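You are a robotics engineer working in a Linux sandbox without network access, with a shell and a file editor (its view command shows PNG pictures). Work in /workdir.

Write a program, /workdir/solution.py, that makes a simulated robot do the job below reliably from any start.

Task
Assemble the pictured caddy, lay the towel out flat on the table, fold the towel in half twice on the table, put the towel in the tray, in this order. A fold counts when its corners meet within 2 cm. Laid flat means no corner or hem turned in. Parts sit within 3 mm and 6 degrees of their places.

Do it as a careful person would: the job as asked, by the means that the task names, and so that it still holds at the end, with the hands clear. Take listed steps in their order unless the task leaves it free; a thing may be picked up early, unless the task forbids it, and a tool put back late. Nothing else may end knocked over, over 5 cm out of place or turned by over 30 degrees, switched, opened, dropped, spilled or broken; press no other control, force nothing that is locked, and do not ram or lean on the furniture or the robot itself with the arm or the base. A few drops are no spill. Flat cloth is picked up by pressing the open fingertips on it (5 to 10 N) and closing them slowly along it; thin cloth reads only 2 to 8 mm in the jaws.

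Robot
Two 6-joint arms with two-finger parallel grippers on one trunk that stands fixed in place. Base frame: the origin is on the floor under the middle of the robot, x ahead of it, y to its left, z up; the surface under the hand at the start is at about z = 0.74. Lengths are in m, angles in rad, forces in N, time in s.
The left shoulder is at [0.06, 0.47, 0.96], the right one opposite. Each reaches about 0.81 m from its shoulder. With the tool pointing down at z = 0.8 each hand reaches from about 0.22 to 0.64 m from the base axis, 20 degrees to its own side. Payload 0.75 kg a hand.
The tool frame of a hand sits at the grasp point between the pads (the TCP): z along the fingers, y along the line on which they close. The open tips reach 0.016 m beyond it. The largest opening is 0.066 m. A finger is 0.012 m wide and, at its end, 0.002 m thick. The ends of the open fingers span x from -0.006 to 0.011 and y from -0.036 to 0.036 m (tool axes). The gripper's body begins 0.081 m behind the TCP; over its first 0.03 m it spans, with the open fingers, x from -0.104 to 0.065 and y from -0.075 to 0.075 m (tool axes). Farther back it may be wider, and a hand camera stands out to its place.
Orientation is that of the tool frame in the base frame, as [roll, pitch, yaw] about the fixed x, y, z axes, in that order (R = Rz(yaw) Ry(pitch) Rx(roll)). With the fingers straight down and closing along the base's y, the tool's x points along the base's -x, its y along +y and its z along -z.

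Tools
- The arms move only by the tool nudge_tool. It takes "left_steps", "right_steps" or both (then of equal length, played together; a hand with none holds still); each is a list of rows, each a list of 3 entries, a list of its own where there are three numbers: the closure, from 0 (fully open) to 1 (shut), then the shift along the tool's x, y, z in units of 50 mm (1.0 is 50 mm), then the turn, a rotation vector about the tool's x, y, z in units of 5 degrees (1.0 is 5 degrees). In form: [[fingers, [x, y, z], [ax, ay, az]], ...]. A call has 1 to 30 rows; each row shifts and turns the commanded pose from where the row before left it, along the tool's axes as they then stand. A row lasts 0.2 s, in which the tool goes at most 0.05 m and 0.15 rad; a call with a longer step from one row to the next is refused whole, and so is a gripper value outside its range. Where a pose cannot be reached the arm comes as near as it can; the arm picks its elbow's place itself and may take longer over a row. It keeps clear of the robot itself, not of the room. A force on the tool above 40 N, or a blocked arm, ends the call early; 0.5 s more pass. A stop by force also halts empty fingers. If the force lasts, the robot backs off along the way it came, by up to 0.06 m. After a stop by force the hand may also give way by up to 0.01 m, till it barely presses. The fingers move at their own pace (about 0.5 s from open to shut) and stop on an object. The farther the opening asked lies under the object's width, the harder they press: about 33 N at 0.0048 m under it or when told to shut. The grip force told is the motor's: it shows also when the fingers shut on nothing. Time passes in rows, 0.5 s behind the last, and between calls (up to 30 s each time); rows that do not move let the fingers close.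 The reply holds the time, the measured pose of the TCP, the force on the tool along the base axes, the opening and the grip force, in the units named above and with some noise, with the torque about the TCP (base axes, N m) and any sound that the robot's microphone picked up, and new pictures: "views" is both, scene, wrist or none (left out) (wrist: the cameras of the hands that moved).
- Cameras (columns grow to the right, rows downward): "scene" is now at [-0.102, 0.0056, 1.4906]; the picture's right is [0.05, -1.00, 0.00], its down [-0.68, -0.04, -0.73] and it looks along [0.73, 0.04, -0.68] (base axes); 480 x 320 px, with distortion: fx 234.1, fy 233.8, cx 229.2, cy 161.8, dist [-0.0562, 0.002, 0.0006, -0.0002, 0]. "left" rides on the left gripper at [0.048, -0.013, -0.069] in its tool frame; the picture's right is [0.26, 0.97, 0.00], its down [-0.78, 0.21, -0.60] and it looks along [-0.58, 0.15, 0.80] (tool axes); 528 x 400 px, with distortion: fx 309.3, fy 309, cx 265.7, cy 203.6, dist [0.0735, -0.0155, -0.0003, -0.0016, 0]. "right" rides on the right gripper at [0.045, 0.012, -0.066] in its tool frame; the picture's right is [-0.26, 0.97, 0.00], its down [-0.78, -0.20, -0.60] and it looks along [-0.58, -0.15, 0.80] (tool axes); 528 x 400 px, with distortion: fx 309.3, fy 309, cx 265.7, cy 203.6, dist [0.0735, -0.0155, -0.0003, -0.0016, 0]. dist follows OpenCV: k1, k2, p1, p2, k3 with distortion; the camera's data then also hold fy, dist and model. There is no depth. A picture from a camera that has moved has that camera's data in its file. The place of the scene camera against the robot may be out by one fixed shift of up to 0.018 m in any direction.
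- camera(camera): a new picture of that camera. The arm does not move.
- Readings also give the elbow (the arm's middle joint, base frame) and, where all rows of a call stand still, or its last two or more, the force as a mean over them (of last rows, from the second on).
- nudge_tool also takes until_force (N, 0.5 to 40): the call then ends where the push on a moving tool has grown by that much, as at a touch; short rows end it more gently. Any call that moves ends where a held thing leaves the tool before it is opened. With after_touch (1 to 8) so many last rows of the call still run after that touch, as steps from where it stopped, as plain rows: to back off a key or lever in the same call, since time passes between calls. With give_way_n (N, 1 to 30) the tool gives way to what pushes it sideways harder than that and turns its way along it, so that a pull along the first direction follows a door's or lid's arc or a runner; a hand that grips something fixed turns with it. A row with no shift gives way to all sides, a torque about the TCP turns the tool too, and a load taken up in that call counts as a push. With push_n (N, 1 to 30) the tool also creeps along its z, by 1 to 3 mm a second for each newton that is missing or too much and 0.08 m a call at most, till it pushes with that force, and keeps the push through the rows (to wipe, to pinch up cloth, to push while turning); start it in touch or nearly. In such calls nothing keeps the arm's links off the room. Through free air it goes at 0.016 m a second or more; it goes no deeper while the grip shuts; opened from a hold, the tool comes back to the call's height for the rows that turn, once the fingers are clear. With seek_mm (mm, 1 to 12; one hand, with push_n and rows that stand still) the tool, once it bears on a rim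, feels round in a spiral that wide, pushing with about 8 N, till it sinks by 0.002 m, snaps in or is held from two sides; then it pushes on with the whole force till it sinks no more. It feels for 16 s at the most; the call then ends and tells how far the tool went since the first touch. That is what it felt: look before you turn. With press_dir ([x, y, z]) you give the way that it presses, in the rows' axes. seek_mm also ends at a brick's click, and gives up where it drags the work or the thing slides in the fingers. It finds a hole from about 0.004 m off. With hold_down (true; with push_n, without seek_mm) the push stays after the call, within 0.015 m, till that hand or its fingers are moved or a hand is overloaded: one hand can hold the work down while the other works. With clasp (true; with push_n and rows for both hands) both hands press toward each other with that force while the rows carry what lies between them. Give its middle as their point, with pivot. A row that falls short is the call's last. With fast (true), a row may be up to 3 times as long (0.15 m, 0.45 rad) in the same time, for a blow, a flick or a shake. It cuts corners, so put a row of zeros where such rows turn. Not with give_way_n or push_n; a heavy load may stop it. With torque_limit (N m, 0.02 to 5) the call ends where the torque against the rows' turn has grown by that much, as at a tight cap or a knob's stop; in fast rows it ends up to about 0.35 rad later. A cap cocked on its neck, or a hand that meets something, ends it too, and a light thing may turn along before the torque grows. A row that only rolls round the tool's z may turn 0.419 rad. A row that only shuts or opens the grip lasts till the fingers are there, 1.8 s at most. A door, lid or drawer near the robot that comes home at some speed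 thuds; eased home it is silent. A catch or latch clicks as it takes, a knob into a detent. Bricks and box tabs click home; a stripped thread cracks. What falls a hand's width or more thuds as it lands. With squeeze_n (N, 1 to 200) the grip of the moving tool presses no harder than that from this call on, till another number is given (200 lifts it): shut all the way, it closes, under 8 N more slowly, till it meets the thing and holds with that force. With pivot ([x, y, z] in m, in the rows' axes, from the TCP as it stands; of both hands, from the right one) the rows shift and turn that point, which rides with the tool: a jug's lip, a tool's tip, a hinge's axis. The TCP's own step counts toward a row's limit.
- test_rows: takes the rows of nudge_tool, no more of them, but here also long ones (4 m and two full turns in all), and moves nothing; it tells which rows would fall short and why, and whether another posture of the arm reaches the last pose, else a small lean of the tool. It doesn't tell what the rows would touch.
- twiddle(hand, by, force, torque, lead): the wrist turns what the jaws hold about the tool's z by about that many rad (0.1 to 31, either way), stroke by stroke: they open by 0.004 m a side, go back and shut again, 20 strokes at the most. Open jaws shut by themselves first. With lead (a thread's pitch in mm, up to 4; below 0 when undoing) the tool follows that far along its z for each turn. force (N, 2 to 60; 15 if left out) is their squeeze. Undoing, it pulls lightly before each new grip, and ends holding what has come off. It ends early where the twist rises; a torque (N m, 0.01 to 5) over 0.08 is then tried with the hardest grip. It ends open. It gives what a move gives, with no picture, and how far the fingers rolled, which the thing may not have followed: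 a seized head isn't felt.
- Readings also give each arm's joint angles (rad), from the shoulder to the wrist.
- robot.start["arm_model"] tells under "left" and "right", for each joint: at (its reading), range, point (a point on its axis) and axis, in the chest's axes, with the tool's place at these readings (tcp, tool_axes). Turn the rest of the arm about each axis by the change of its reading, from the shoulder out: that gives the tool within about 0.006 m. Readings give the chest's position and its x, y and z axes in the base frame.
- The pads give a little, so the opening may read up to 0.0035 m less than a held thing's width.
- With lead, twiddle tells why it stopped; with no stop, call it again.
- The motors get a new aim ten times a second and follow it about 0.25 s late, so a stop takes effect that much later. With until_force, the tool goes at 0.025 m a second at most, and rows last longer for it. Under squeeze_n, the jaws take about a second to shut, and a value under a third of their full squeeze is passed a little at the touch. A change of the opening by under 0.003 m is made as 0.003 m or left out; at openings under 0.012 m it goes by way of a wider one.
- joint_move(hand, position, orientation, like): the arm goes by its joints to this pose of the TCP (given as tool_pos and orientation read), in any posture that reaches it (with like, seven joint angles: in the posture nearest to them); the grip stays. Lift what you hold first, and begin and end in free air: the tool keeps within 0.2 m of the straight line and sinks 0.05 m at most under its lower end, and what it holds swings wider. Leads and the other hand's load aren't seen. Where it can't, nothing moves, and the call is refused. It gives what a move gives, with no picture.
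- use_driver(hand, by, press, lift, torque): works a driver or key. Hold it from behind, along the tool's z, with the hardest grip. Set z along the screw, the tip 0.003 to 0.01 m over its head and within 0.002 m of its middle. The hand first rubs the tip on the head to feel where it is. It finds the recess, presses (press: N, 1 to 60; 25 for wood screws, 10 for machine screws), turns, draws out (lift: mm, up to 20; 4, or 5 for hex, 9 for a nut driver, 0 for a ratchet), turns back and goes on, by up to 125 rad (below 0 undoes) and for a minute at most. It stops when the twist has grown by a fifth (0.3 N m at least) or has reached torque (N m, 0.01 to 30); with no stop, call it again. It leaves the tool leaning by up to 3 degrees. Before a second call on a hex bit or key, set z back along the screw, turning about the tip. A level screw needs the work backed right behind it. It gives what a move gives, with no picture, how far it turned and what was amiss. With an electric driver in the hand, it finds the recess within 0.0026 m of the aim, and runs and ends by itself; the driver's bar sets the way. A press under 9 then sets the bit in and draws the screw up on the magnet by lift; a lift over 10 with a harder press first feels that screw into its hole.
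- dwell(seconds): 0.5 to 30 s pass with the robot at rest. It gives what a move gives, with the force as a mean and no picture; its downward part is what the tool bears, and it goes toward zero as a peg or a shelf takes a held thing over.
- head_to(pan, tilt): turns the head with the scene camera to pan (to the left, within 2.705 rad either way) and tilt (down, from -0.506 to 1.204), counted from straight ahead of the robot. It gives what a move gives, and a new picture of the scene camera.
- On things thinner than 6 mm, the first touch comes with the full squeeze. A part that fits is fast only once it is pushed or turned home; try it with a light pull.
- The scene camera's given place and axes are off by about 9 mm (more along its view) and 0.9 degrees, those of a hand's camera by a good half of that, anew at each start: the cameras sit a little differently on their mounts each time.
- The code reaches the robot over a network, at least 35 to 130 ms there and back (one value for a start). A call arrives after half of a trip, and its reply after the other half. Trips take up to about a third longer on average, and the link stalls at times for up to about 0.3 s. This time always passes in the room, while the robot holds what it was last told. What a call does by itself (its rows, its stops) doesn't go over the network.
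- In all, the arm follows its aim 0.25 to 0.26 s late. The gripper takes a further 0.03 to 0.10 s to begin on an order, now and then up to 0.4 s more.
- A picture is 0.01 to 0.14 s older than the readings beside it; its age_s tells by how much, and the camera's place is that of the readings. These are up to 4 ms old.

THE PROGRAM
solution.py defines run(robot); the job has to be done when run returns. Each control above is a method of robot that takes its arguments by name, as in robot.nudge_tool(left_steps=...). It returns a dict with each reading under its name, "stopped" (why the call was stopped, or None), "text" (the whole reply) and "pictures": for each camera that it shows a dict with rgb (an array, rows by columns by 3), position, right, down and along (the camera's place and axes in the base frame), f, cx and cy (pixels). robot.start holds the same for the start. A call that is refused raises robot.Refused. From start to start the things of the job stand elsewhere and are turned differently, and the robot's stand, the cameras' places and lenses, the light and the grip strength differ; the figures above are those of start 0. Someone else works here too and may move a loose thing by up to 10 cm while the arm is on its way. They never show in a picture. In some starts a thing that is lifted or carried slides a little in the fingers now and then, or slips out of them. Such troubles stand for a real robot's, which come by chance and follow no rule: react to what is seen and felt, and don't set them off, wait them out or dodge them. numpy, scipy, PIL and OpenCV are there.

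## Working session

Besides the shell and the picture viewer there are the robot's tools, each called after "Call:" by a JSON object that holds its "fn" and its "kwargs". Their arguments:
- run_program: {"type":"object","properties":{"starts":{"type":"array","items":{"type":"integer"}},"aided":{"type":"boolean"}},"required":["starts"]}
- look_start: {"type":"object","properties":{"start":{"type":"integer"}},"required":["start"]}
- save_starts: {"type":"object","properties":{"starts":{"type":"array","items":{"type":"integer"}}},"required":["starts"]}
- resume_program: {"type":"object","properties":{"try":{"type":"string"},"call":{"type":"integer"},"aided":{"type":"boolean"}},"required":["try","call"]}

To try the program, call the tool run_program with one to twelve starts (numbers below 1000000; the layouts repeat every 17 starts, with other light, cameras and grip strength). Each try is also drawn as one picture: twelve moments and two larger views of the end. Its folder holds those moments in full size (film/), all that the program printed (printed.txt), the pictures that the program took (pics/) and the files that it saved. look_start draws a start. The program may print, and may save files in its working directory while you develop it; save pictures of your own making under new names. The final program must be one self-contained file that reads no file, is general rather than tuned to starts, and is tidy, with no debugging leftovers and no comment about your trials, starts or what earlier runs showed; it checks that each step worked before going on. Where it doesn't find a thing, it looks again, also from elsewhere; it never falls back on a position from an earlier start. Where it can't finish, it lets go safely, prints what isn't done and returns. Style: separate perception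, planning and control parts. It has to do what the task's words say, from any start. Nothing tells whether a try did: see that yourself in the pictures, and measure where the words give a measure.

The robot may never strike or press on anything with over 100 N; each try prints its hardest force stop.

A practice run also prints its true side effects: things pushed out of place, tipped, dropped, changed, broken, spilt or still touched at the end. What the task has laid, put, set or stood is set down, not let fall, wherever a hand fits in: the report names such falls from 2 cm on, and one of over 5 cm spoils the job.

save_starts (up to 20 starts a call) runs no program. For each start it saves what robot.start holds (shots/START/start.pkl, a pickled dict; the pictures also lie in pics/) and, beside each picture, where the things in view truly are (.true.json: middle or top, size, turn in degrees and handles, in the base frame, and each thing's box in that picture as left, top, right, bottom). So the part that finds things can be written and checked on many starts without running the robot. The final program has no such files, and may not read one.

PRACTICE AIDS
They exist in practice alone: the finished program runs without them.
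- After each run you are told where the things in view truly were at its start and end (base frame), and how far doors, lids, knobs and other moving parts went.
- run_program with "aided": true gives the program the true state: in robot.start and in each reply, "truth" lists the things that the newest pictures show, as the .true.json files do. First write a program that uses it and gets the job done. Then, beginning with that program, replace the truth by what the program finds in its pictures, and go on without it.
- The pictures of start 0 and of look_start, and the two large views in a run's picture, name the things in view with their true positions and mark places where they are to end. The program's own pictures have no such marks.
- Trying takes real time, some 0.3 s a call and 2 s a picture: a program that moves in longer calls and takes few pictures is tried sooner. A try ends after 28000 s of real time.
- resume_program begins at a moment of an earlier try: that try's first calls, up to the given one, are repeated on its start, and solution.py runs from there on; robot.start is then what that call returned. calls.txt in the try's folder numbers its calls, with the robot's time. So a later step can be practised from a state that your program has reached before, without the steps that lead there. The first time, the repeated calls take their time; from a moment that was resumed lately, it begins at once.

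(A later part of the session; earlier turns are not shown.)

View /workdir/view/b.png

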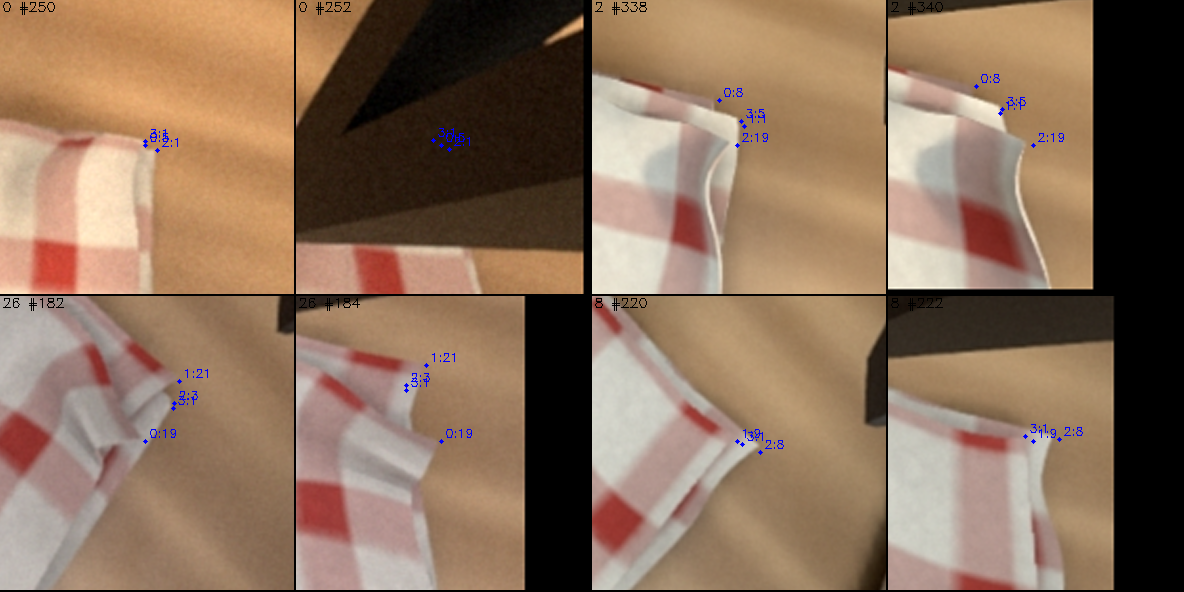

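```bash
cd /workdir; wc -l src/*; cat src/54_towel*
```

```text
    30 src/00_head.py
   170 src/10_geometry.py
   419 src/20_fit.py
   146 src/22_things.py
   144 src/23_parts.py
   235 src/24_cloth.py
   153 src/30_planning.py
    31 src/32_lane.py
   148 src/34_grasps.py
   253 src/40_control.py
   123 src/42_cloth.py
    91 src/50_task.py
   267 src/52_caddy.py
   507 src/54_towel.py
    27 src/60_run.py
  2744 total
# ======================================================================================
# The task: the towel
# ======================================================================================

ATTEMPTS = 5   # the most times that the towel is laid flat
ROUNDS = 30    # and the most moves that are spent on it each time
INSET = 0.017  # how far from its end a hem is pinched
HANG = 0.305   # how far the towel hangs down from a long hem
BITES = (SMALL_BITE, WIDE_BITE, WIDE_BITE, PLEAT)  # for one layer, in the order in which they are tried

# The yaws of the left and the right hand on a hem, by the way that their cameras face. A hand is
# slimmer on its camera's side: it can lean farther that way, and come nearer to the other hand.
OUTWARD, RIGHTWARD, LEFTWARD = (-np.pi / 2, np.pi / 2), (np.pi / 2, np.pi / 2), (-np.pi / 2, -np.pi / 2)


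def apart(span, facing):
    """How far each hand leans away from the other if their fingers are this near to each other."""
    lean = float(np.clip(10 * (0.195 - span), 0, 0.55))
    return lean * (facing == LEFTWARD), lean * (facing == RIGHTWARD)


class TowelHands:
    """The ways in which the two hands look at the towel, take it, carry it and let it go."""

    def __init__(self, place):
        self.place, self.rig = place, place.rig
        self.arms = self.left, self.right = place.rig.left, place.rig.right
        self.lane = Lane(place.near_edge, place.left_edge, place.tray)
        self.facing = OUTWARD

    @property
    def span(self):
        return length(self.left.tips - self.right.tips)

    def outline(self):
        return Outline([self.rig.look()], self.lane.chart, self.place)

    def survey(self):
        """Takes the arms out of the way and looks at the towel and the tray."""
        self.place.rest(*self.arms)
        view = self.rig.look()
        self.place.follow_tray(view)
        self.lane = Lane(self.place.near_edge, self.place.left_edge, self.place.tray)
        return Outline([view], self.lane.chart, self.place)

    def close_up(self, view, place):
        return Outline([view], Chart(place - 0.12, place + 0.12, 0.001), self.place)

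    def look_closely(self, poses):
        """Outlines that some hands see from just behind their poses."""
        motions = [arm.plan().swing(backed_off(arm.model, tool, 0.12), 0.25, opening=OPENING) for arm, tool in poses.items()]
        return [self.close_up(view, fingertips(tool)) for view, tool in zip(self.rig.play(*motions, look=True), poses.values())]

    def edge_pinch(self, arm, outline, inner, axis, widest, bite, **limits):
        """The pose for a bite at the cloth's edge, on a line through `inner`."""
        options = []
        for cost, way in swerves(axis, widest):
            fingers = outline.border(inner, way) + np.outer([bite.outer, bite.outer + bite.opening], heading(way)[:2])
            if self.place.bare(fingers, 0.018).all():
                options.append((cost, fingers.mean(0), way))
        return pinch_pose(arm.model, options, TABLE + 0.0007, bite.tilt, bite.sweep, **limits)

    def tip_pinch(self, arm, tip, outline, bite=SMALL_BITE):
        return self.edge_pinch(arm, outline, tip.inside(0.024), tip.inward, 1.5, bite)

    def take_tip(self, arm, tip, outline):
        """Pinches up a tip of the towel."""
        for bite in BITES:
            outline, = self.look_closely({arm: self.tip_pinch(arm, tip, outline)})
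            tip = outline.tip_toward(tip.inward + np.pi, tip.place, 0.05)
            pinch(self.rig, {arm: self.tip_pinch(arm, tip, outline, bite)}, bite)
            if arm.holds:
                return
        raise Failure("a tip of the towel could not be pinched up")

    def side_pinch(self, arm, outline, corners, bite):
        """The pose for a bite at this arm's end of the side between a left and a right corner."""
        index, yaw = self.arms.index(arm), bearing(corners[0] - corners[1]) - np.pi / 2
        inset = INSET + 0.008 * (bite.sweep > 0 and arm is self.right)
        inner = corners[index] + INSET * heading(yaw)[:2] + inset * unit(corners[1 - index] - corners[index])
        lean = apart(length(corners[0] - corners[1]) - 2 * INSET, self.facing)[index]
        return self.edge_pinch(arm, outline, inner, yaw, 0.6, bite, like=yaw + self.facing[index], least_lean=lean or -0.75)

    def slide_corner(self, arm, corner):
        """Slides the near corner that an arm cannot take toward a place where it can."""
        ahead, across = self.lane.local(corner)
        widest, inward = (self.lane.width - 0.035, -0.035) if arm is self.left else (max(across - 0.03, 0.0), 0.035)
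        shift = np.clip([np.clip(ahead, 0.045, 0.07) - ahead, np.clip(across, 0.0, widest) - across], -0.07, 0.07)
        path = [self.lane.at(*([ahead + 0.035, across + inward] + share * shift), 0.003) for share in np.linspace(0, 1, 5)]
        drag(self.rig, {self.left: path}, {self.left: pointing_down(-0.6)})

    def near_side(self, outline, bite):
        """The near corners of the towel, once both can be taken, and the outline that shows them."""
        for _ in range(4):
            corners = Hem(outline, self.lane.yaw).corners
            awkward = [(arm, corner) for arm, corner in zip(self.arms, corners)
                       if self.lane.local(corner)[0] < 0.014 or not feasible(self.side_pinch, arm, outline, corners, bite)]
            if not awkward:
                return corners, outline
            self.slide_corner(*awkward[0])
            outline = self.survey()
        raise Failure("the towel's near side did not come within reach")

    def take_side(self, outline, bites, facing=OUTWARD):
        """Pinches up the near side of the towel at both its corners, trying the bites in turn.
        Returns where the corners lay, and how much cloth each hand has taken."""
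        self.facing, taken = facing, np.zeros(2)
        corners, outline = self.near_side(outline, bites[0])
        outlines, yaw = dict.fromkeys(self.arms, outline), bearing(corners[0] - corners[1]) - np.pi / 2
        for bite in bites:
            arms = [arm for arm in self.arms if not arm.holds]
            outlines.update(zip(arms, self.look_closely({arm: self.side_pinch(arm, outlines[arm], corners, bite) for arm in arms})))
            for index in map(self.arms.index, arms):
                corners[index] = outlines[self.arms[index]].corner(corners[index], yaw + np.pi, yaw + np.pi * (0.5 - index))
                taken[index] = bite.outer + bite.opening
            pinch(self.rig, {arm: self.side_pinch(arm, outlines[arm], corners, bite) for arm in arms}, bite)
            missed = [arm for arm in self.arms if arm.width < bite.thinnest]
            if not missed:
                return corners, taken
            smooth_out(self.rig, missed, -heading(yaw)) if any(arm.holds for arm in missed) else release(self.rig, missed)
        raise Failure("a side of the towel could not be pinched up")

    def along(self, stations, middle, span):
        """Places for both hands at stations (ahead, height) of the lane."""
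        return [[self.lane.at(ahead, middle + side * span / 2, height) for side in (1, -1)] for ahead, height in stations]

    def landing(self, pair):
        """The rotations with which the hands set a side down on a pair of places, with level fingertips."""
        yaws, rotations = bearing(pair[0] - pair[1]) - np.pi / 2 + np.array(self.facing), {}
        for arm, place, yaw, lean in zip(self.arms, pair, yaws, apart(self.span, self.facing)):
            ways = [(cost, place, way) for cost, way in swerves(yaw + np.pi / 2, 0.7)]
            rotations[arm] = pinch_pose(arm.model, ways, place[2], like=yaw, least_lean=lean or -0.75)[:3, :3]
        return rotations

    def carry_both(self, pairs, speed=0.15, first=None, last=None, **options):
        """Carries a side of the towel through pairs of places for the left and the right hand. The
        hands' rotations at the first and the last of them may be given."""
        routes, rotations = dict(zip(self.arms, zip(*pairs))), {}
        for arm, facing, lean in zip(self.arms, self.facing, apart(self.span, self.facing)):
            yaws = [bearing(a - b) - np.pi / 2 + facing for a, b in pairs]
            rotations[arm] = [pointing_down(yaw, lean, yaw) for yaw in yaws]
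            for index, given in ((0, first), (-1, last)):
                if given:
                    rotations[arm][index] = given[arm]
        return carry(self.rig, routes, speed, rotations, **options)

    def farthest(self, across, height):
        """How far ahead in the lane the right hand gets."""
        rotation = pointing_down(self.lane.yaw + np.pi / 2)
        for ahead in np.arange(0.34, 0.1, -0.005):
            joints = reaching(self.right.model, self.lane.at(ahead, across, height), rotation)
            if joints is not None and stretch(joints) < 0.593:
                return ahead
        return 0.1

    def lay_down(self, arm):
        """Trails what hangs from one hand onto the lane, so that its tail lies near the robot."""
        stations = ((0.07, 0.2, 0.47), (0.36, 0.26, 0.03)) if arm is self.left else ((0.06, 0.03, 0.55), (0.08, 0.09, 0.05))
        carry(self.rig, {arm: [point(arm.tips, TABLE + stations[0][2])] + [self.lane.at(*station) for station in stations]})
        release(self.rig, [arm], OPENING)

    def withdraw(self, arms):
        """Opens some hands where they are and takes them away."""
        for arm in arms:
            with contextlib.suppress(Failure):
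                release(self.rig, [arm], OPENING)
        with contextlib.suppress(Failure):
            self.place.rest(*arms)

    def let_go(self):
        """Lowers whatever the hands hold onto the free table and takes them away."""
        aloft = [arm for arm in self.arms if arm.holds and arm.tips[2] > TABLE + 0.05]
        self.withdraw([arm for arm in self.arms if arm not in aloft and (arm.opening < OPENING or arm.tips[2] < TABLE + 0.1)])
        with contextlib.suppress(Failure):
            if len(aloft) == 2:
                self.carry_both(self.along([(0.08, 0.36), (0.2, 0.04)], min(self.span / 2 + 0.02, 0.22), min(self.span, 0.4)))
            elif aloft:
                self.lay_down(aloft[0])
        self.withdraw([arm for arm in aloft if arm.opening < OPENING])


class Spreading(TowelHands):
    """Takes the towel from a heap to lying flat, with a long hem near the robot."""

    def fetch(self, outline):
        """Pinches the towel up wherever a hand gets at it, and lays it down in the lane."""
        places = outline.chart.xy[shrunk(outline.mask, 9)][::20]
        places = places[self.place.bare(places, 0.04) | self.place.in_tray(places, 0.04)]
        for arm in self.arms:
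            for place in sorted(places, key=lambda place: length(place - arm.model.shoulder[:2, 3]))[:12]:
                ways = [(0, place, way) for way in (0, np.pi / 2)]
                if feasible(pinch_pose, arm.model, ways, level := TABLE + 0.001 + 0.004 * self.place.in_tray(place)):
                    tool = pinch_pose(arm.model, ways, level)
                    self.rig.play(arm.plan().goto(shifted(tool, 0.04 * UP)))
                    pinch(self.rig, {arm: tool}, PLEAT)
                    return self.lay_down(arm)
        raise Failure("the towel is out of reach")

    def free_corner(self, outline):
        """The tip that looks most like a corner of the towel, and the outline that shows it. If
        the towel is spread out, its near corners are the ones to trust."""
        middle, views = point(outline.contour.mean(0), TABLE), [self.rig.look()]
        with contextlib.suppress(Failure):
            views += self.place.survey(self.left, [middle], middle + [-0.1, -0.05, 0.36], middle + [0.03, 0.08, 0.42], 2)
        outline, spread = Outline(views, self.lane.chart, self.place), outline.area > 0.55 * TOWEL_LENGTH * TOWEL_WIDTH
        tips = sorted(outline.tips(0.04, 2.6), key=lambda tip: abs(tip.angle - np.pi / 2) + 150 * tip.roughness
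                      - 15 * length(tip.place - middle[:2]) + 6 * spread * tip.place[0])
        for tip in tips:
            if feasible(self.tip_pinch, self.left, tip, outline):
                return tip, outline
        raise Failure("the towel shows no tip to take it by")

    def trail(self, start, run):
        """Hangs the towel from the left hand and trails it over the table from a place. Returns its
        tail and the outline that shows it."""
        arm, way = self.left, heading(0.25)
        rotation = pointing_down(bearing(way) - np.pi / 2)
        carry(self.rig, {arm: [arm.tips + 0.12 * UP]}, 0.2, {arm: [arm.tool[:3, :3]]})
        self.rig.play(arm.plan().swing(arm.plan().reach(self.lane.at(0.1, 0.2, 0.58), rotation), 0.25).wait(2))
        carry(self.rig, {arm: [start + 0.58 * UP]}, 0.12, {arm: [rotation]})
        carry(self.rig, {arm: [start + ahead * way + height * UP for ahead, height in ((0.04, 0.54), (0.19, 0.42), (run, 0.35))]})
        outline = self.outline()
        return outline.tip_toward(bearing(-way)), outline

    def take_tail(self):
        """Takes the tail of the towel with the right hand, unless it hangs too short for the left
        hand to hold a corner. Tells whether it did."""
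        across, run = 0.05, 0.34
        for _ in range(4):
            tail, outline = self.trail(self.lane.at(0.01, across), run)
            if length(tail.place - self.left.tips[:2]) < 0.22:
                return False
            with contextlib.suppress(Failure):
                self.take_tip(self.right, tail, outline)
                return True
            if self.right.tips[2] < TABLE + 0.2:
                self.withdraw([self.right])
            miss = np.clip([0.07, 0.06] - self.lane.local(tail.place), -0.04, 0.06)
            run, across = run + miss[0], across + miss[1]
        raise Failure("the towel's tail did not come within reach")

    def take_diagonal(self, tip, outline):
        """Takes one corner with the left hand and the opposite one with the right. The lowest
        point of a hanging towel is always a corner."""
        for _ in range(3):
            self.take_tip(self.left, tip, outline)
            if self.take_tail():
                return
            self.lay_down(self.left)
            outline = self.survey()
            tip = outline.tip_toward(self.lane.yaw + np.pi)
        raise Failure("no corner of the towel was caught")

    def lay_diagonal(self, middle):
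        """Lays the towel down doubled along its diagonal, so that its other two corners lie out as
        peaks. Returns the outline."""
        span, height = 0.485, 0.09
        far = min(0.28, self.farthest(middle - span / 2, height) - 0.03)
        self.carry_both(self.along([(0.12, 0.3), (0.0, 0.31), (0.1, 0.25), (far - 0.07, 0.17), (far, height)], middle, span))
        outline = self.outline()
        lack = 0.035 - self.lane.local(outline.tip_toward(self.lane.yaw + np.pi).place)[0]
        if lack > 0.01:
            self.carry_both(self.along([(far, height + 1.3 * lack), (far, height)], middle, span))
            outline = self.outline()
        return outline

    def upper_peak(self, outline):
        """Of the peaks of the doubled towel, the one that no cloth lies on."""
        hands = self.lane.local((self.left.tips + self.right.tips) / 2)
        sharp = outline.tips(0.07, 2.2)
        blunt = [tip for tip in outline.tips(0.14, 2.3) if all(length(tip.place - other.place) > 0.07 for other in sharp)]
        peaks = [tip for tip in sharp + blunt if np.cos(tip.inward - self.lane.yaw) > 0.4
                 and self.lane.local(tip.place)[0] < hands[0] - 0.07 and abs(self.lane.local(tip.place)[1] - hands[1]) < 0.21]
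        peaks = sorted(sorted(peaks, key=lambda tip: tip.place[0])[:2], key=lambda tip: -tip.place[1])
        if not peaks:
            raise Failure("the towel did not open along its diagonal")
        return peaks[0 if len(peaks) == 1 or uppermost_peak(outline, *peaks) else 1]

    def take_long_hem(self):
        """From the diagonal to a long hem: the hand that is nearer to the upper peak lets go and takes that."""
        self.facing = OUTWARD
        self.carry_both([[self.lane.at(0.2, 0.33, 0.4), self.lane.at(0.06, -0.01, 0.26)]], 0.2)
        middle = np.clip(0.25 - self.lane.frame[1, 3], 0.15, 0.2)
        for shift in (0.0, 0.04):
            outline = self.lay_diagonal(middle - shift)
            hem = Hem(outline, self.lane.yaw)
            if hem.length > 0.42 and self.lane.local(hem.corners.mean(0))[0] < 0.13:
                return
            peak = self.upper_peak(outline)
            arm = min(self.arms, key=lambda arm: length(arm.tips[:2] - peak.place))
            if feasible(self.tip_pinch, arm, peak, outline):
                ahead, across = self.lane.local(arm.tips)
                carry(self.rig, {arm: [self.lane.at(ahead - 0.04, np.clip(across, 0.0, 0.41), 0.03)]})
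                release(self.rig, [arm])
                return self.take_tip(arm, peak, outline)
        raise Failure("the towel's upper peak did not come within reach")

    def hang(self):
        """Lifts the towel by the hem that is held and parts the hands till that is taut. Returns
        the span at which to carry it."""
        span = min(self.span, TOWEL_LENGTH - 2 * INSET - 0.01)
        above = self.along([(0.12, HANG + 0.04)], TOWEL_LENGTH / 2, span)[0]
        lifted = [point(arm.tips + 0.3 * (place - arm.tips), TABLE + 0.16) for arm, place in zip(self.arms, above)]
        self.carry_both([lifted, above], 0.2)
        widest = self.lane.at(0.12, TOWEL_LENGTH / 2 - span / 2 + TOWEL_LENGTH - 0.025, HANG + 0.04)
        with contextlib.suppress(Stopped):
            carry(self.rig, {self.left: [widest]}, 0.025, {self.left: [self.left.tool[:3, :3]]}, until_force=12)
        return max(span, min(self.span - 0.005, TOWEL_LENGTH - 2 * INSET - 0.002))

    def turn_hem_in(self, span):
        """Lays the hanging towel down so that its free hem lies near the robot."""
        middle = TOWEL_LENGTH / 2
        far = min(0.26, self.farthest(middle - span / 2, 0.05))
        self.carry_both(self.along([(0.04, HANG + 0.06)], middle, span), 0.2)
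        self.carry_both(self.along([(0.05, HANG + 0.01), (0.13, 0.25), (far, 0.14), (far, 0.05)], middle, span))
        release(self.rig, self.arms)

    def fling_flat(self, span):
        """Swings the hanging towel out, lands its free hem far away and draws it flat toward the robot."""
        middle, height = TOWEL_LENGTH / 2, HANG + 0.035
        end = min(0.33, self.farthest(middle - span / 2, height))
        stations = [(end - 0.19, height), (end, height), (end, height - 0.01), (end - 0.04, height - 0.07), (0.2, 0.15)]
        self.carry_both(self.along(stations[:1], middle, span), 0.12)
        self.carry_both(self.along(stations, middle, span), rows=(4, 2, 1, 1, 3), fast=True)
        pairs = self.along([(0.095, 0.035), (0.07, 0.005)], middle, span)
        self.carry_both(pairs, 0.12, last=self.landing(pairs[-1]))
        smooth_out(self.rig, self.arms, -heading(self.lane.yaw))

    def lay_flat(self, anew=False):
        """Works on the towel till it lies flat; returns its outline. A fling smooths all but the hem
        that is held, so a faulty near hem is first turned away from the robot."""
        moves, mishaps = [], 0
        for _ in range(ROUNDS):
            try:
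                outline = self.survey()
                if Sheet(outline).flat:
                    return outline
                hem = Hem(outline, self.lane.yaw)
                spread = outline.area > (0.33 if hem.neat else 0.45) * TOWEL_LENGTH * TOWEL_WIDTH and 0.36 < hem.length < 0.51
                if mishaps % 4 == 3 or self.place.in_tray(outline.contour).mean() > 0.3:
                    self.fetch(outline)
                elif anew or not spread or mishaps > 1 or moves.count("turn") == 3 or len(moves) == 7:
                    anew, moves = False, []
                    self.take_diagonal(*self.free_corner(outline))
                    self.take_long_hem()
                    self.turn_hem_in(self.hang())
                else:
                    moves.append("fling" if hem.neat and moves[-2:] != ["fling"] * 2 else "turn")
                    self.take_side(outline, BITES)
                    self.fling_flat(self.hang()) if moves[-1] == "fling" else self.turn_hem_in(self.hang())
                mishaps = 0
            except Failure as failure:
                report(failure)
                self.let_go()
                mishaps += 1
        raise Failure("the towel could not be laid flat")


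class Folding(TowelHands):
    """Folds the flat towel twice and puts it in the tray."""

    def fold(self, outline, half, bites, facing, level):
        """Lays the near side on the far one. Lifting the near side first draws the far one to where
        the right hand reaches it."""
        corners, taken = self.take_side(outline, bites, facing)
        tips, width = np.array([arm.tips[:2] for arm in self.arms]), length(corners[0] - corners[1])
        insets = (tips - corners) @ unit(corners[0] - corners[1])
        middle, span = self.lane.local(tips.mean(0))[1], self.span - 0.002
        far = min(0.035 + half, self.farthest(middle - span / 2 + 0.01, 0.007))
        hands, lift = far - half - 0.02, 1.4 * half - taken.mean()
        self.carry_both(self.along([(hands, 0.4 * lift)], middle, span))
        for _ in range(4):
            self.carry_both(self.along([(hands, lift), (hands, half - 0.04)], middle, span))
            views = [self.rig.look()]
            self.carry_both(self.along([(far - 0.12, 0.075)], middle, span), 0.12)
            guesses = np.array(self.along([(far, 0)], middle, width)[0])[:, :2]
            goals = Outline(views + [self.rig.look()], self.lane.chart, self.place).far_corners(guesses, self.lane.yaw)
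            across = unit(goals[0] - goals[1])
            ahead = np.array([across[1], -across[0]])
            goals += np.outer(insets, across) - np.outer(taken, ahead)
            pairs = [[point(goal - back * ahead, level + height) for goal in goals] for back, height in ((0.025, 0.03), (0.0, 0.005))]
            if feasible(self.landing, pairs[-1]) and feasible(self.landing, np.add(pairs[-1], point(0.6 * WIPE * ahead, 0))):
                self.carry_both(pairs, 0.1, last=self.landing(pairs[-1]))
                return smooth_out(self.rig, self.arms, point(ahead, 0))
            lift, middle = lift + 0.02, max(middle - 0.015, width / 2 - 0.015)
        raise Failure("the towel's far side did not come within reach")

    def fold_sheet(self, sheet):
        self.fold(sheet.outline, TOWEL_WIDTH / 2, BITES[:-1], OUTWARD, TABLE + 0.002)

    def fold_strip(self, sheet):
        self.fold(sheet.outline, TOWEL_LENGTH / 2, [TWO_EDGES] * 3, RIGHTWARD, TABLE + 0.005)

    def turn_round(self, sheet, spots, goal, rotations, beyond=0.0):
        """Turns the towel on the table clockwise by a quarter turn, with the hands pressed on two
        spots of it (counted from its middle). The right hand goes straight to its goal."""
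        start = point(sheet.corners.mean(0), TABLE) + rot_z(sheet.yaw) @ point(spots[1], 0)
        shares = np.linspace(0, 1, 25)
        rights = [start + share * (goal - start) + 0.004 * UP for share in shares]
        yaws = sheet.yaw + shares * (self.lane.yaw - np.pi / 2 - beyond - sheet.yaw)
        levers = [rot_z(yaw) @ point(np.subtract(*spots), 0) for yaw in yaws]
        drag(self.rig, {self.left: np.add(rights, levers), self.right: rights}, dict(zip(self.arms, rotations)))

    def turn_strip(self, sheet):
        """Turns the once folded towel lengthwise. It ends as far ahead as the left hand can take
        its far end, and as far left as the right hand can fold it."""
        border = next((across for across in np.arange(0.16, 0.0, -0.01) if self.farthest(across + 0.03, 0.007) > 0.255), 0.0)
        spots, rotation = ([-0.015, 0.185], [0.035, -0.19]), pointing_down(-0.6)
        for ahead in np.arange(0.095, 0.04, -0.005):
            goal = self.lane.at(ahead, border + 0.047)
            joints = reaching(self.left.model, goal + rot_z(self.lane.yaw - np.pi / 2) @ point(np.subtract(*spots), 0), rotation)
            if joints is not None and stretch(joints) < 0.596:
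                break
        self.turn_round(sheet, spots, goal, (rotation, pointing_down(1.3)))

    def turn_packet(self, sheet):
        """Turns the twice folded towel so that its open long side lies near the robot."""
        goal = self.lane.at(0.075, max(0.1, 0.085 - self.lane.frame[1, 3]))
        self.turn_round(sheet, ([-0.08, 0.055], [0.045, -0.055]), goal, (pointing_down(1.3), pointing_down(1.3, 0.5, 1.3)), 0.08)

    def slide_tray(self, goal):
        """Slides the tray sideways to a place, with the open fingers against its left wall."""
        for _ in range(2):
            tray, shift = self.place.tray, goal - self.place.tray.place
            if abs(shift[1]) < 0.02:
                return
            wall, way = apply(tray.pose(), [0, TRAY_SIZE[1] / 2, 0.012]), unit(shift)
            start, end = wall - 0.022 * way, wall + shift - 0.008 * way
            route = [start + 0.05 * UP, start, end, end - 0.012 * way, end - 0.012 * way + 0.05 * UP]
            rotation = pointing_down(tray.yaw + np.pi / 2)
            self.rig.play(self.right.plan().swing(self.right.plan().reach(route[0], rotation), 0.25, opening=OPENING))
            carry(self.rig, {self.right: route[1:]}, 0.06, {self.right: [rotation] * 4})
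            self.survey()

    def handy_place(self):
        """The nearest place for the tray at which the left hand gets over its right half."""
        self.facing, tray = LEFTWARD, self.place.tray.pose()
        pair = apply(tray, [[-0.112, -0.04, 0.19], [0.088, -0.04, 0.19]])
        shifts = np.outer(np.arange(0, 0.16, 0.01), [-0.1, 1, 0])
        return tray[:3, 3] + next((shift for shift in shifts if self.within_reach(pair + shift)), shifts[-1])

    def put_in_tray(self, sheet):
        """Lifts the folded towel by its open long side, turns it along the tray, swings its closed
        side over to the tray's right wall and lays it down from there."""
        self.take_side(sheet.outline, [FOUR_EDGES] * 3, LEFTWARD)
        tray, span, height = self.place.tray.pose(), self.span - 0.002, TOWEL_WIDTH / 2 + 0.03
        ahead, middle = self.lane.local((self.left.tips + self.right.tips) / 2)
        self.carry_both(self.along([(ahead + 0.025, 0.07), (ahead + 0.08, height)], middle, span), 0.1)

        def over(y, z):
            """Places over the tray, as near to these as both hands get."""
            pairs = ([apply(tray, [side * span / 2 - 0.012, each, z]) for side in (-1, 1)] for each in np.arange(y, y + 0.12, 0.005))
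            if (pair := next(filter(self.within_reach, pairs), None)) is None:
                raise Failure("the tray is out of reach")
            return np.array(pair)

        far = over(-0.05, height)
        start = far + 0.13 * tray[:3, 1]
        self.carry_both(wheeling([arm.tips for arm in self.arms], start))
        leaning = {arm: arm.model.tool(arm.plan().reach(place, pointing_down(self.place.tray.yaw)))[:3, :3]
                   for arm, place in zip(self.arms, (start + far) / 2)}
        self.carry_both([start], first=leaning)
        self.carry_both([start, far, over(-0.05, height - 0.065), over(0.02, 0.06)], rows=(3, 1, 1, 2), fast=True, first=leaning)
        self.carry_both([over(0.045, 0.03), over(0.06, 0.012)], 0.1)
        smooth_out(self.rig, self.arms, tray[:3, 1])

    def within_reach(self, pair):
        yaw = bearing(pair[0] - pair[1]) - np.pi / 2
        postures = [reaching(arm.model, place, pointing_down(yaw + facing)) for arm, place, facing in zip(self.arms, pair, self.facing)]
        return all(joints is not None and stretch(joints) < 0.59 and joints[4] > 0.3 for joints in postures)

    def advance(self, sheet, step, size):
        """Makes a step till the towel lies with a new size, as long as it keeps its old one otherwise."""
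        for _ in range(3):
            try:
                step(sheet)
            except Failure as failure:
                report(failure)
                self.let_go()
            before, sheet = sheet, Sheet(self.survey())
            if sheet.measures(*size):
                return sheet
            if not sheet.measures(*before.sides[:2]):
                break
        raise Failure("the towel does not lie as it should")

    def fold_twice(self, outline):
        """Returns the sheet of the folded towel, which lies ready to be lifted."""
        sheet, long, short = Sheet(outline), TOWEL_LENGTH, TOWEL_WIDTH / 2
        for step, size in ((self.fold_sheet, (long, short)), (self.turn_strip, (short, long)),
                           (self.fold_strip, (short, long / 2)), (self.turn_packet, (long / 2, short))):
            sheet = self.advance(sheet, step, size)
        return sheet

    def stow(self, sheet):
        """Puts the folded towel in the tray, which is slid nearer for that if need be, and back again."""
        home = self.place.tray.place
        try:
            self.slide_tray(self.handy_place())
            self.put_in_tray(sheet)
        except Failure as failure:
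            report(failure)
            self.let_go()
        self.survey()
        self.slide_tray(home)
        if not self.place.in_tray(self.survey().contour, -0.005).all():
            raise Failure("the towel does not lie in the tray")
```

```bash
cd /workdir; cat src/42_cloth* src/60_run* src/50_task*
```

```text
# ======================================================================================
# Control: handling cloth
# ======================================================================================

PINCH_FORCE = 7.0
WIPE = 0.025            # how far the fingers wipe over an edge that they let go of
FRICTION_READING = 4.5  # what the joints' friction adds to the reading of a downward push

# How a pinch at an edge is made: the opening, how far the outer finger stands on the cloth, the tilt
# that lowers that finger, the way that the hand goes as it shuts, and the least that the jaws then read.
Bite = collections.namedtuple("Bite", "opening outer tilt sweep thinnest")
SMALL_BITE = Bite(0.03, -0.006, 0.08, 0.0, 0.001)
WIDE_BITE = Bite(0.038, -0.006, 0.06, 0.0, 0.001)
PLEAT = Bite(0.04, 0.012, 0.0, 0.0, 0.001)
TWO_EDGES = Bite(0.032, -0.006, 0.1, 0.024, 0.001)
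FOUR_EDGES = Bite(0.04, -0.006, 0.16, 0.028, 0.0035)


def press_down(rig, poses, opening, force=PINCH_FORCE):
    """Sets the fingers of some arms down at their poses, till each bears on the table with a force."""
    motions = []
    for arm, tool in poses.items():
        motion = arm.plan().line(shifted(tool, 0.025 * UP), opening=opening).line(shifted(tool, 0.002 * UP), 0.04)
        motions.append(motion.wait(1, press=force + 3).wait(1))
    for _ in range(4):
        rig.play(*motions)
        readings = {motion.arm: motion.arm.read("mean force") for motion in motions}
        missing = {arm: force + FRICTION_READING - push[2] for arm, push in readings.items() if length(push) < 20}
        motions = [arm.plan().wait(1, press=arm.press + 0.7 * lack).wait(1) for arm, lack in missing.items() if lack > 1.5]
        if not motions:
            return


def sweeping(arm, tool, opening, press):
    """A motion that shuts the fingers of a tilted hand so that the higher one stays where it presses
    on the cloth, while the lower one sweeps over the table and turns the edge up against it."""
    side, tilt = np.sign(tool[2, 1]), abs(tool[2, 1])
    arm.opening = width = arm.width
    start, motion = arm.tool, arm.plan().wait(1, press=press)
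    pivot, axis = apply(start, [0, side * width / 2, FINGER_TIP]), unit(np.cross(side * tool[:3, 1], UP))
    for gap in np.linspace(width, 0, int(width / 0.005) + 2)[1:]:
        more = tilt * opening * (1 / max(gap, opening / 2) - 1 / max(width, opening / 2))
        rotation = turn(more * axis) @ start[:3, :3]
        motion.line(pose(rotation, pivot - rotation @ [0, side * gap / 2, FINGER_TIP]), rows=1, opening=gap)
    return motion


def pinch(rig, poses, bite):
    """Presses the open fingers of some arms down astride an edge of the cloth, shuts them slowly
    and eases off. Cloth that slides on the fingers meanwhile ends a call, which is then taken up again."""
    opening, sweep = bite.opening, bite.sweep
    press_down(rig, poses, opening)
    presses = {arm: arm.press for arm in poses}
    for _ in range(4 if sweep else 0):
        with contextlib.suppress(Stopped):
            if sweeps := [sweeping(arm, tool, opening, presses[arm]) for arm, tool in poses.items() if arm.width > 0.012]:
                rig.play(*sweeps)
            break
    rig.grip(list(poses), 0.0, 1 if sweep else 4)
    lifted = {arm: shifted(arm.tool, 0.012 * UP) for arm in poses}
    for _ in range(2):
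        with contextlib.suppress(Stopped):
            return rig.play(*[arm.plan().wait(1, press=0).line(tool, 0.06) for arm, tool in lifted.items()])


def carry(rig, routes, speed=0.15, rotations=None, rows=None, **options):
    """Takes the fingertips of some arms through their routes' places, in step. `rotations` lists
    for an arm the tool's rotation at each place, and `rows` the length of each leg. Fails if cloth
    is lost on the way."""
    motions, holding = [arm.plan() for arm in routes], [arm for arm in routes if arm.holds]
    for leg, places in enumerate(zip(*routes.values())):
        wanted = [rotations[arm][leg] if rotations else pointing_down(upright_yaw(arm.tool)) for arm in routes]
        seconds = max(max(length(place - fingertips(motion.tool)) / speed, motion.turn_to(place, rotation) / 0.7)
                      for motion, place, rotation in zip(motions, places, wanted))
        for motion, place, rotation in zip(motions, places, wanted):
            motion.carry(place, rows[leg] if rows else int(seconds / ROW_TIME) + 1, rotation)
    views = rig.play(*motions, **options)
    if not all(arm.holds for arm in holding):
        raise Failure("the towel slipped out of the fingers")
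    return views


def release(rig, arms, opening=0.03):
    """Opens the fingers and draws them up."""
    rig.grip(arms, opening, 1)
    shift_hands(rig, arms, 0.06 * UP)


def shift_hands(rig, arms, shift, speed=0.15):
    carry(rig, {arm: [arm.tips + shift] for arm in arms}, speed, {arm: [arm.tool[:3, :3]] for arm in arms})


def wiping(arm, way):
    """A motion that wipes by some way just above what the fingers stand on, and leaves it."""
    end, rotation = arm.tips + way + 0.002 * UP, arm.tool[:3, :3]
    return arm.plan().carry(end, 3, rotation).wait(2).carry(end + 0.05 * UP, 2, rotation)


def smooth_out(rig, arms, outward):
    """Lets go of an edge so that the fingers lay down what has stood up between them."""
    rig.grip(arms, 0.014, 1)
    motions = [next((wiping(arm, way * outward) for way in (WIPE, 0.018, 0.01) if feasible(wiping, arm, way * outward)),
                    arm.plan().carry(arm.tips + 0.05 * UP, 2, arm.tool[:3, :3])) for arm in arms]
    with contextlib.suppress(Stopped):
        rig.play(*motions)


def drag(rig, paths, rotations):
    """Slides cloth over what it lies on, with the shut fingers of some arms pressed on it.
    The paths list a place for each row."""
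    starts = {arm: arm.model.tool(arm.plan().reach(path[0], rotations[arm])) for arm, path in paths.items()}
    rig.play(*[arm.plan().goto(shifted(tool, 0.05 * UP), opening=0.0) for arm, tool in starts.items()])
    press_down(rig, starts, 0.0, 4.0)
    motions = []
    for arm, path in paths.items():
        motion, sunk = arm.plan(), arm.tips[2] - path[0][2]
        for place in path[1:]:
            joints = reaching(arm.model, place + sunk * UP, rotations[arm], motion.steps[-1][0])
            motion.add([motion.steps[-1][0] if joints is None else joints])
        motions.append(motion.wait(1, press=0))
    rig.play(*motions)
    release(rig, list(paths), 0.0)
    rig.grip(list(paths), OPENING, 1)
# ======================================================================================
# The whole job
# ======================================================================================

def put_towel_away(place):
    """Lays the towel flat, folds it and puts it in the tray; starts over if it comes undone."""
    spreading, folding = Spreading(place), Folding(place)
    for attempt in range(ATTEMPTS):
        outline = spreading.lay_flat(anew=attempt > 0)
        try:
            return folding.stow(folding.fold_twice(outline))
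        except Failure as failure:
            report(failure)
            folding.let_go()
    raise Failure("the towel could not be folded and put in the tray")


def run(robot):
    place = Workplace(Rig(robot))
    try:
        place.calibrate()
        Assembly(place).assemble()
        put_towel_away(place)
    except Failure as failure:
        print("not done:", failure)
    else:
        print("done")
# ======================================================================================
# The task: getting to know the robot and the table
# ======================================================================================

def own_places(body, places):
    """Places on the table as seen from a body that stands on it."""
    return (places[..., :2] - body.place[:2]) @ rot_z(body.yaw)[:2, :2]


class Workplace:
    """What is known about the table, and the means to learn it."""

    def __init__(self, rig):
        self.rig = rig
        self.tray = self.near_edge = self.left_edge = self.leaflet = None
        rig.left.model.floor = rig.right.model.floor = self.floor

    def rest(self, *arms, **changes):
        away = [arm for arm in arms if np.abs(arm.joints - resting_posture(arm.side)).max() > 0.1]
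        if away:
            self.rig.play(*[arm.plan().swing(resting_posture(arm.side), 0.3, **changes) for arm in away])

    def covers(self, places):
        """Whether these places lie within the table's edges."""
        near, left = (own_places(edge, places)[..., 0] for edge in (self.near_edge, self.left_edge))
        return (near < -0.004) & (left < -0.007)

    def bare(self, places, margin=0.004):
        """Whether these places lie on the table, and by a margin beside the tray."""
        return self.covers(places) & ~self.in_tray(places, -margin)

    def in_tray(self, places, margin=0.0):
        return (np.abs(own_places(self.tray, places)) < TRAY_SIZE[:2] / 2 - margin).all(-1)

    def floor(self, places):
        """The heights that are safely above the table and the tray."""
        return TABLE + (TRAY_SIZE[2] + 0.004 if self.in_tray(places, -0.05).any() else 0.012)

    def follow_tray(self, view):
        """Finds the tray anew if a view shows that it has been moved."""
        with contextlib.suppress(Failure):
            tray = spot_tray([view])
            fit([view], [tray], [8, 5, 3, 2])
            if tray.support > 0.6 and (length(tray.place - self.tray.place) > 0.02 or abs(wrap(tray.yaw - self.tray.yaw)) > 0.08):
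                self.tray = tray

    def survey(self, arm, targets, low, high, count):
        postures = survey_postures(arm.model, arm.camera.pose(), targets, low, high, count)
        views = [self.rig.play(arm.plan().swing(q), look=True)[0] for q in shortest_tour(arm.joints, postures)]
        self.rest(arm)
        return views

    def calibrate(self):
        """Learns the errors of both arms and all cameras, and where the fixed things stand."""
        self.rig.aim_head()
        for count in (9, 11, 13):
            with contextlib.suppress(Failure):
                return self.try_calibration(count)
        raise Failure("the tray and the table's edges were not found")

    def try_calibration(self, count):
        """Fits the fingers, the tray and the table's edges to so many views of each hand."""
        rig, fingers = self.rig, []
        models = rig.left.model, rig.right.model
        unknowns = [unknown for model in models for unknown in model.unknowns]
        for unknown in unknowns + [rig.camera.mount]:
            unknown.value[:] = 0
        for arm in (rig.left, rig.right):
            view = arm.look()
            fingers += [Finger(view, 1), Finger(view, -1)]
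            fit([view], fingers[-2:], [40, 30, 20, 12, 6, 4, 3], calibrate=[arm.model.mount])
        self.rest(rig.left, rig.right)
        overview = rig.look()
        self.tray = tray = spot_tray([overview])
        near, left = spot_table_edges([overview])
        middle, corner = tray.place, np.array([near.place[0] + 0.05, left.place[1] - 0.05, TABLE])
        views = self.survey(rig.left, [middle + [0, 0.03, 0], corner, middle + [-0.08, 0.08, 0]],
                            (0.22, middle[1] + 0.05, 0.99), (0.6, 0.45, 1.2), count)
        views += self.survey(rig.right, [middle, middle + [-0.08, -0.25, 0], middle + [-0.05, -0.12, 0]],
                             (0.25, middle[1] - 0.45, 0.99), (0.6, middle[1] + 0.05, 1.2), count)
        fit(views, [tray], [48, 40, 28], calibrate=[u for model in models for u in (model.offsets, model.stand)])
        fit(views, [tray] + fingers, [18, 10, 6], calibrate=unknowns)
        fit(views, [near, left], [36, 24, 16])
        fit(views, [tray, near, left] + fingers, [14, 9, 6, 4, 3, 2, 2], calibrate=unknowns)
        landmarks = [body.fixed() for body in (tray, near, left)]
        scan([overview], landmarks, rig.camera.mount, 20)
        fit([overview], landmarks, [3, 2, 2], calibrate=[rig.camera.mount])
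        self.landmarks = landmarks
        if min(body.support for body in (tray, near, left)) < 0.65 or min(body.support for body in landmarks) < 0.45:
            raise Failure("the views do not agree")
        self.near_edge, self.left_edge, self.leaflet = near, left, spot_leaflet(overview)
```

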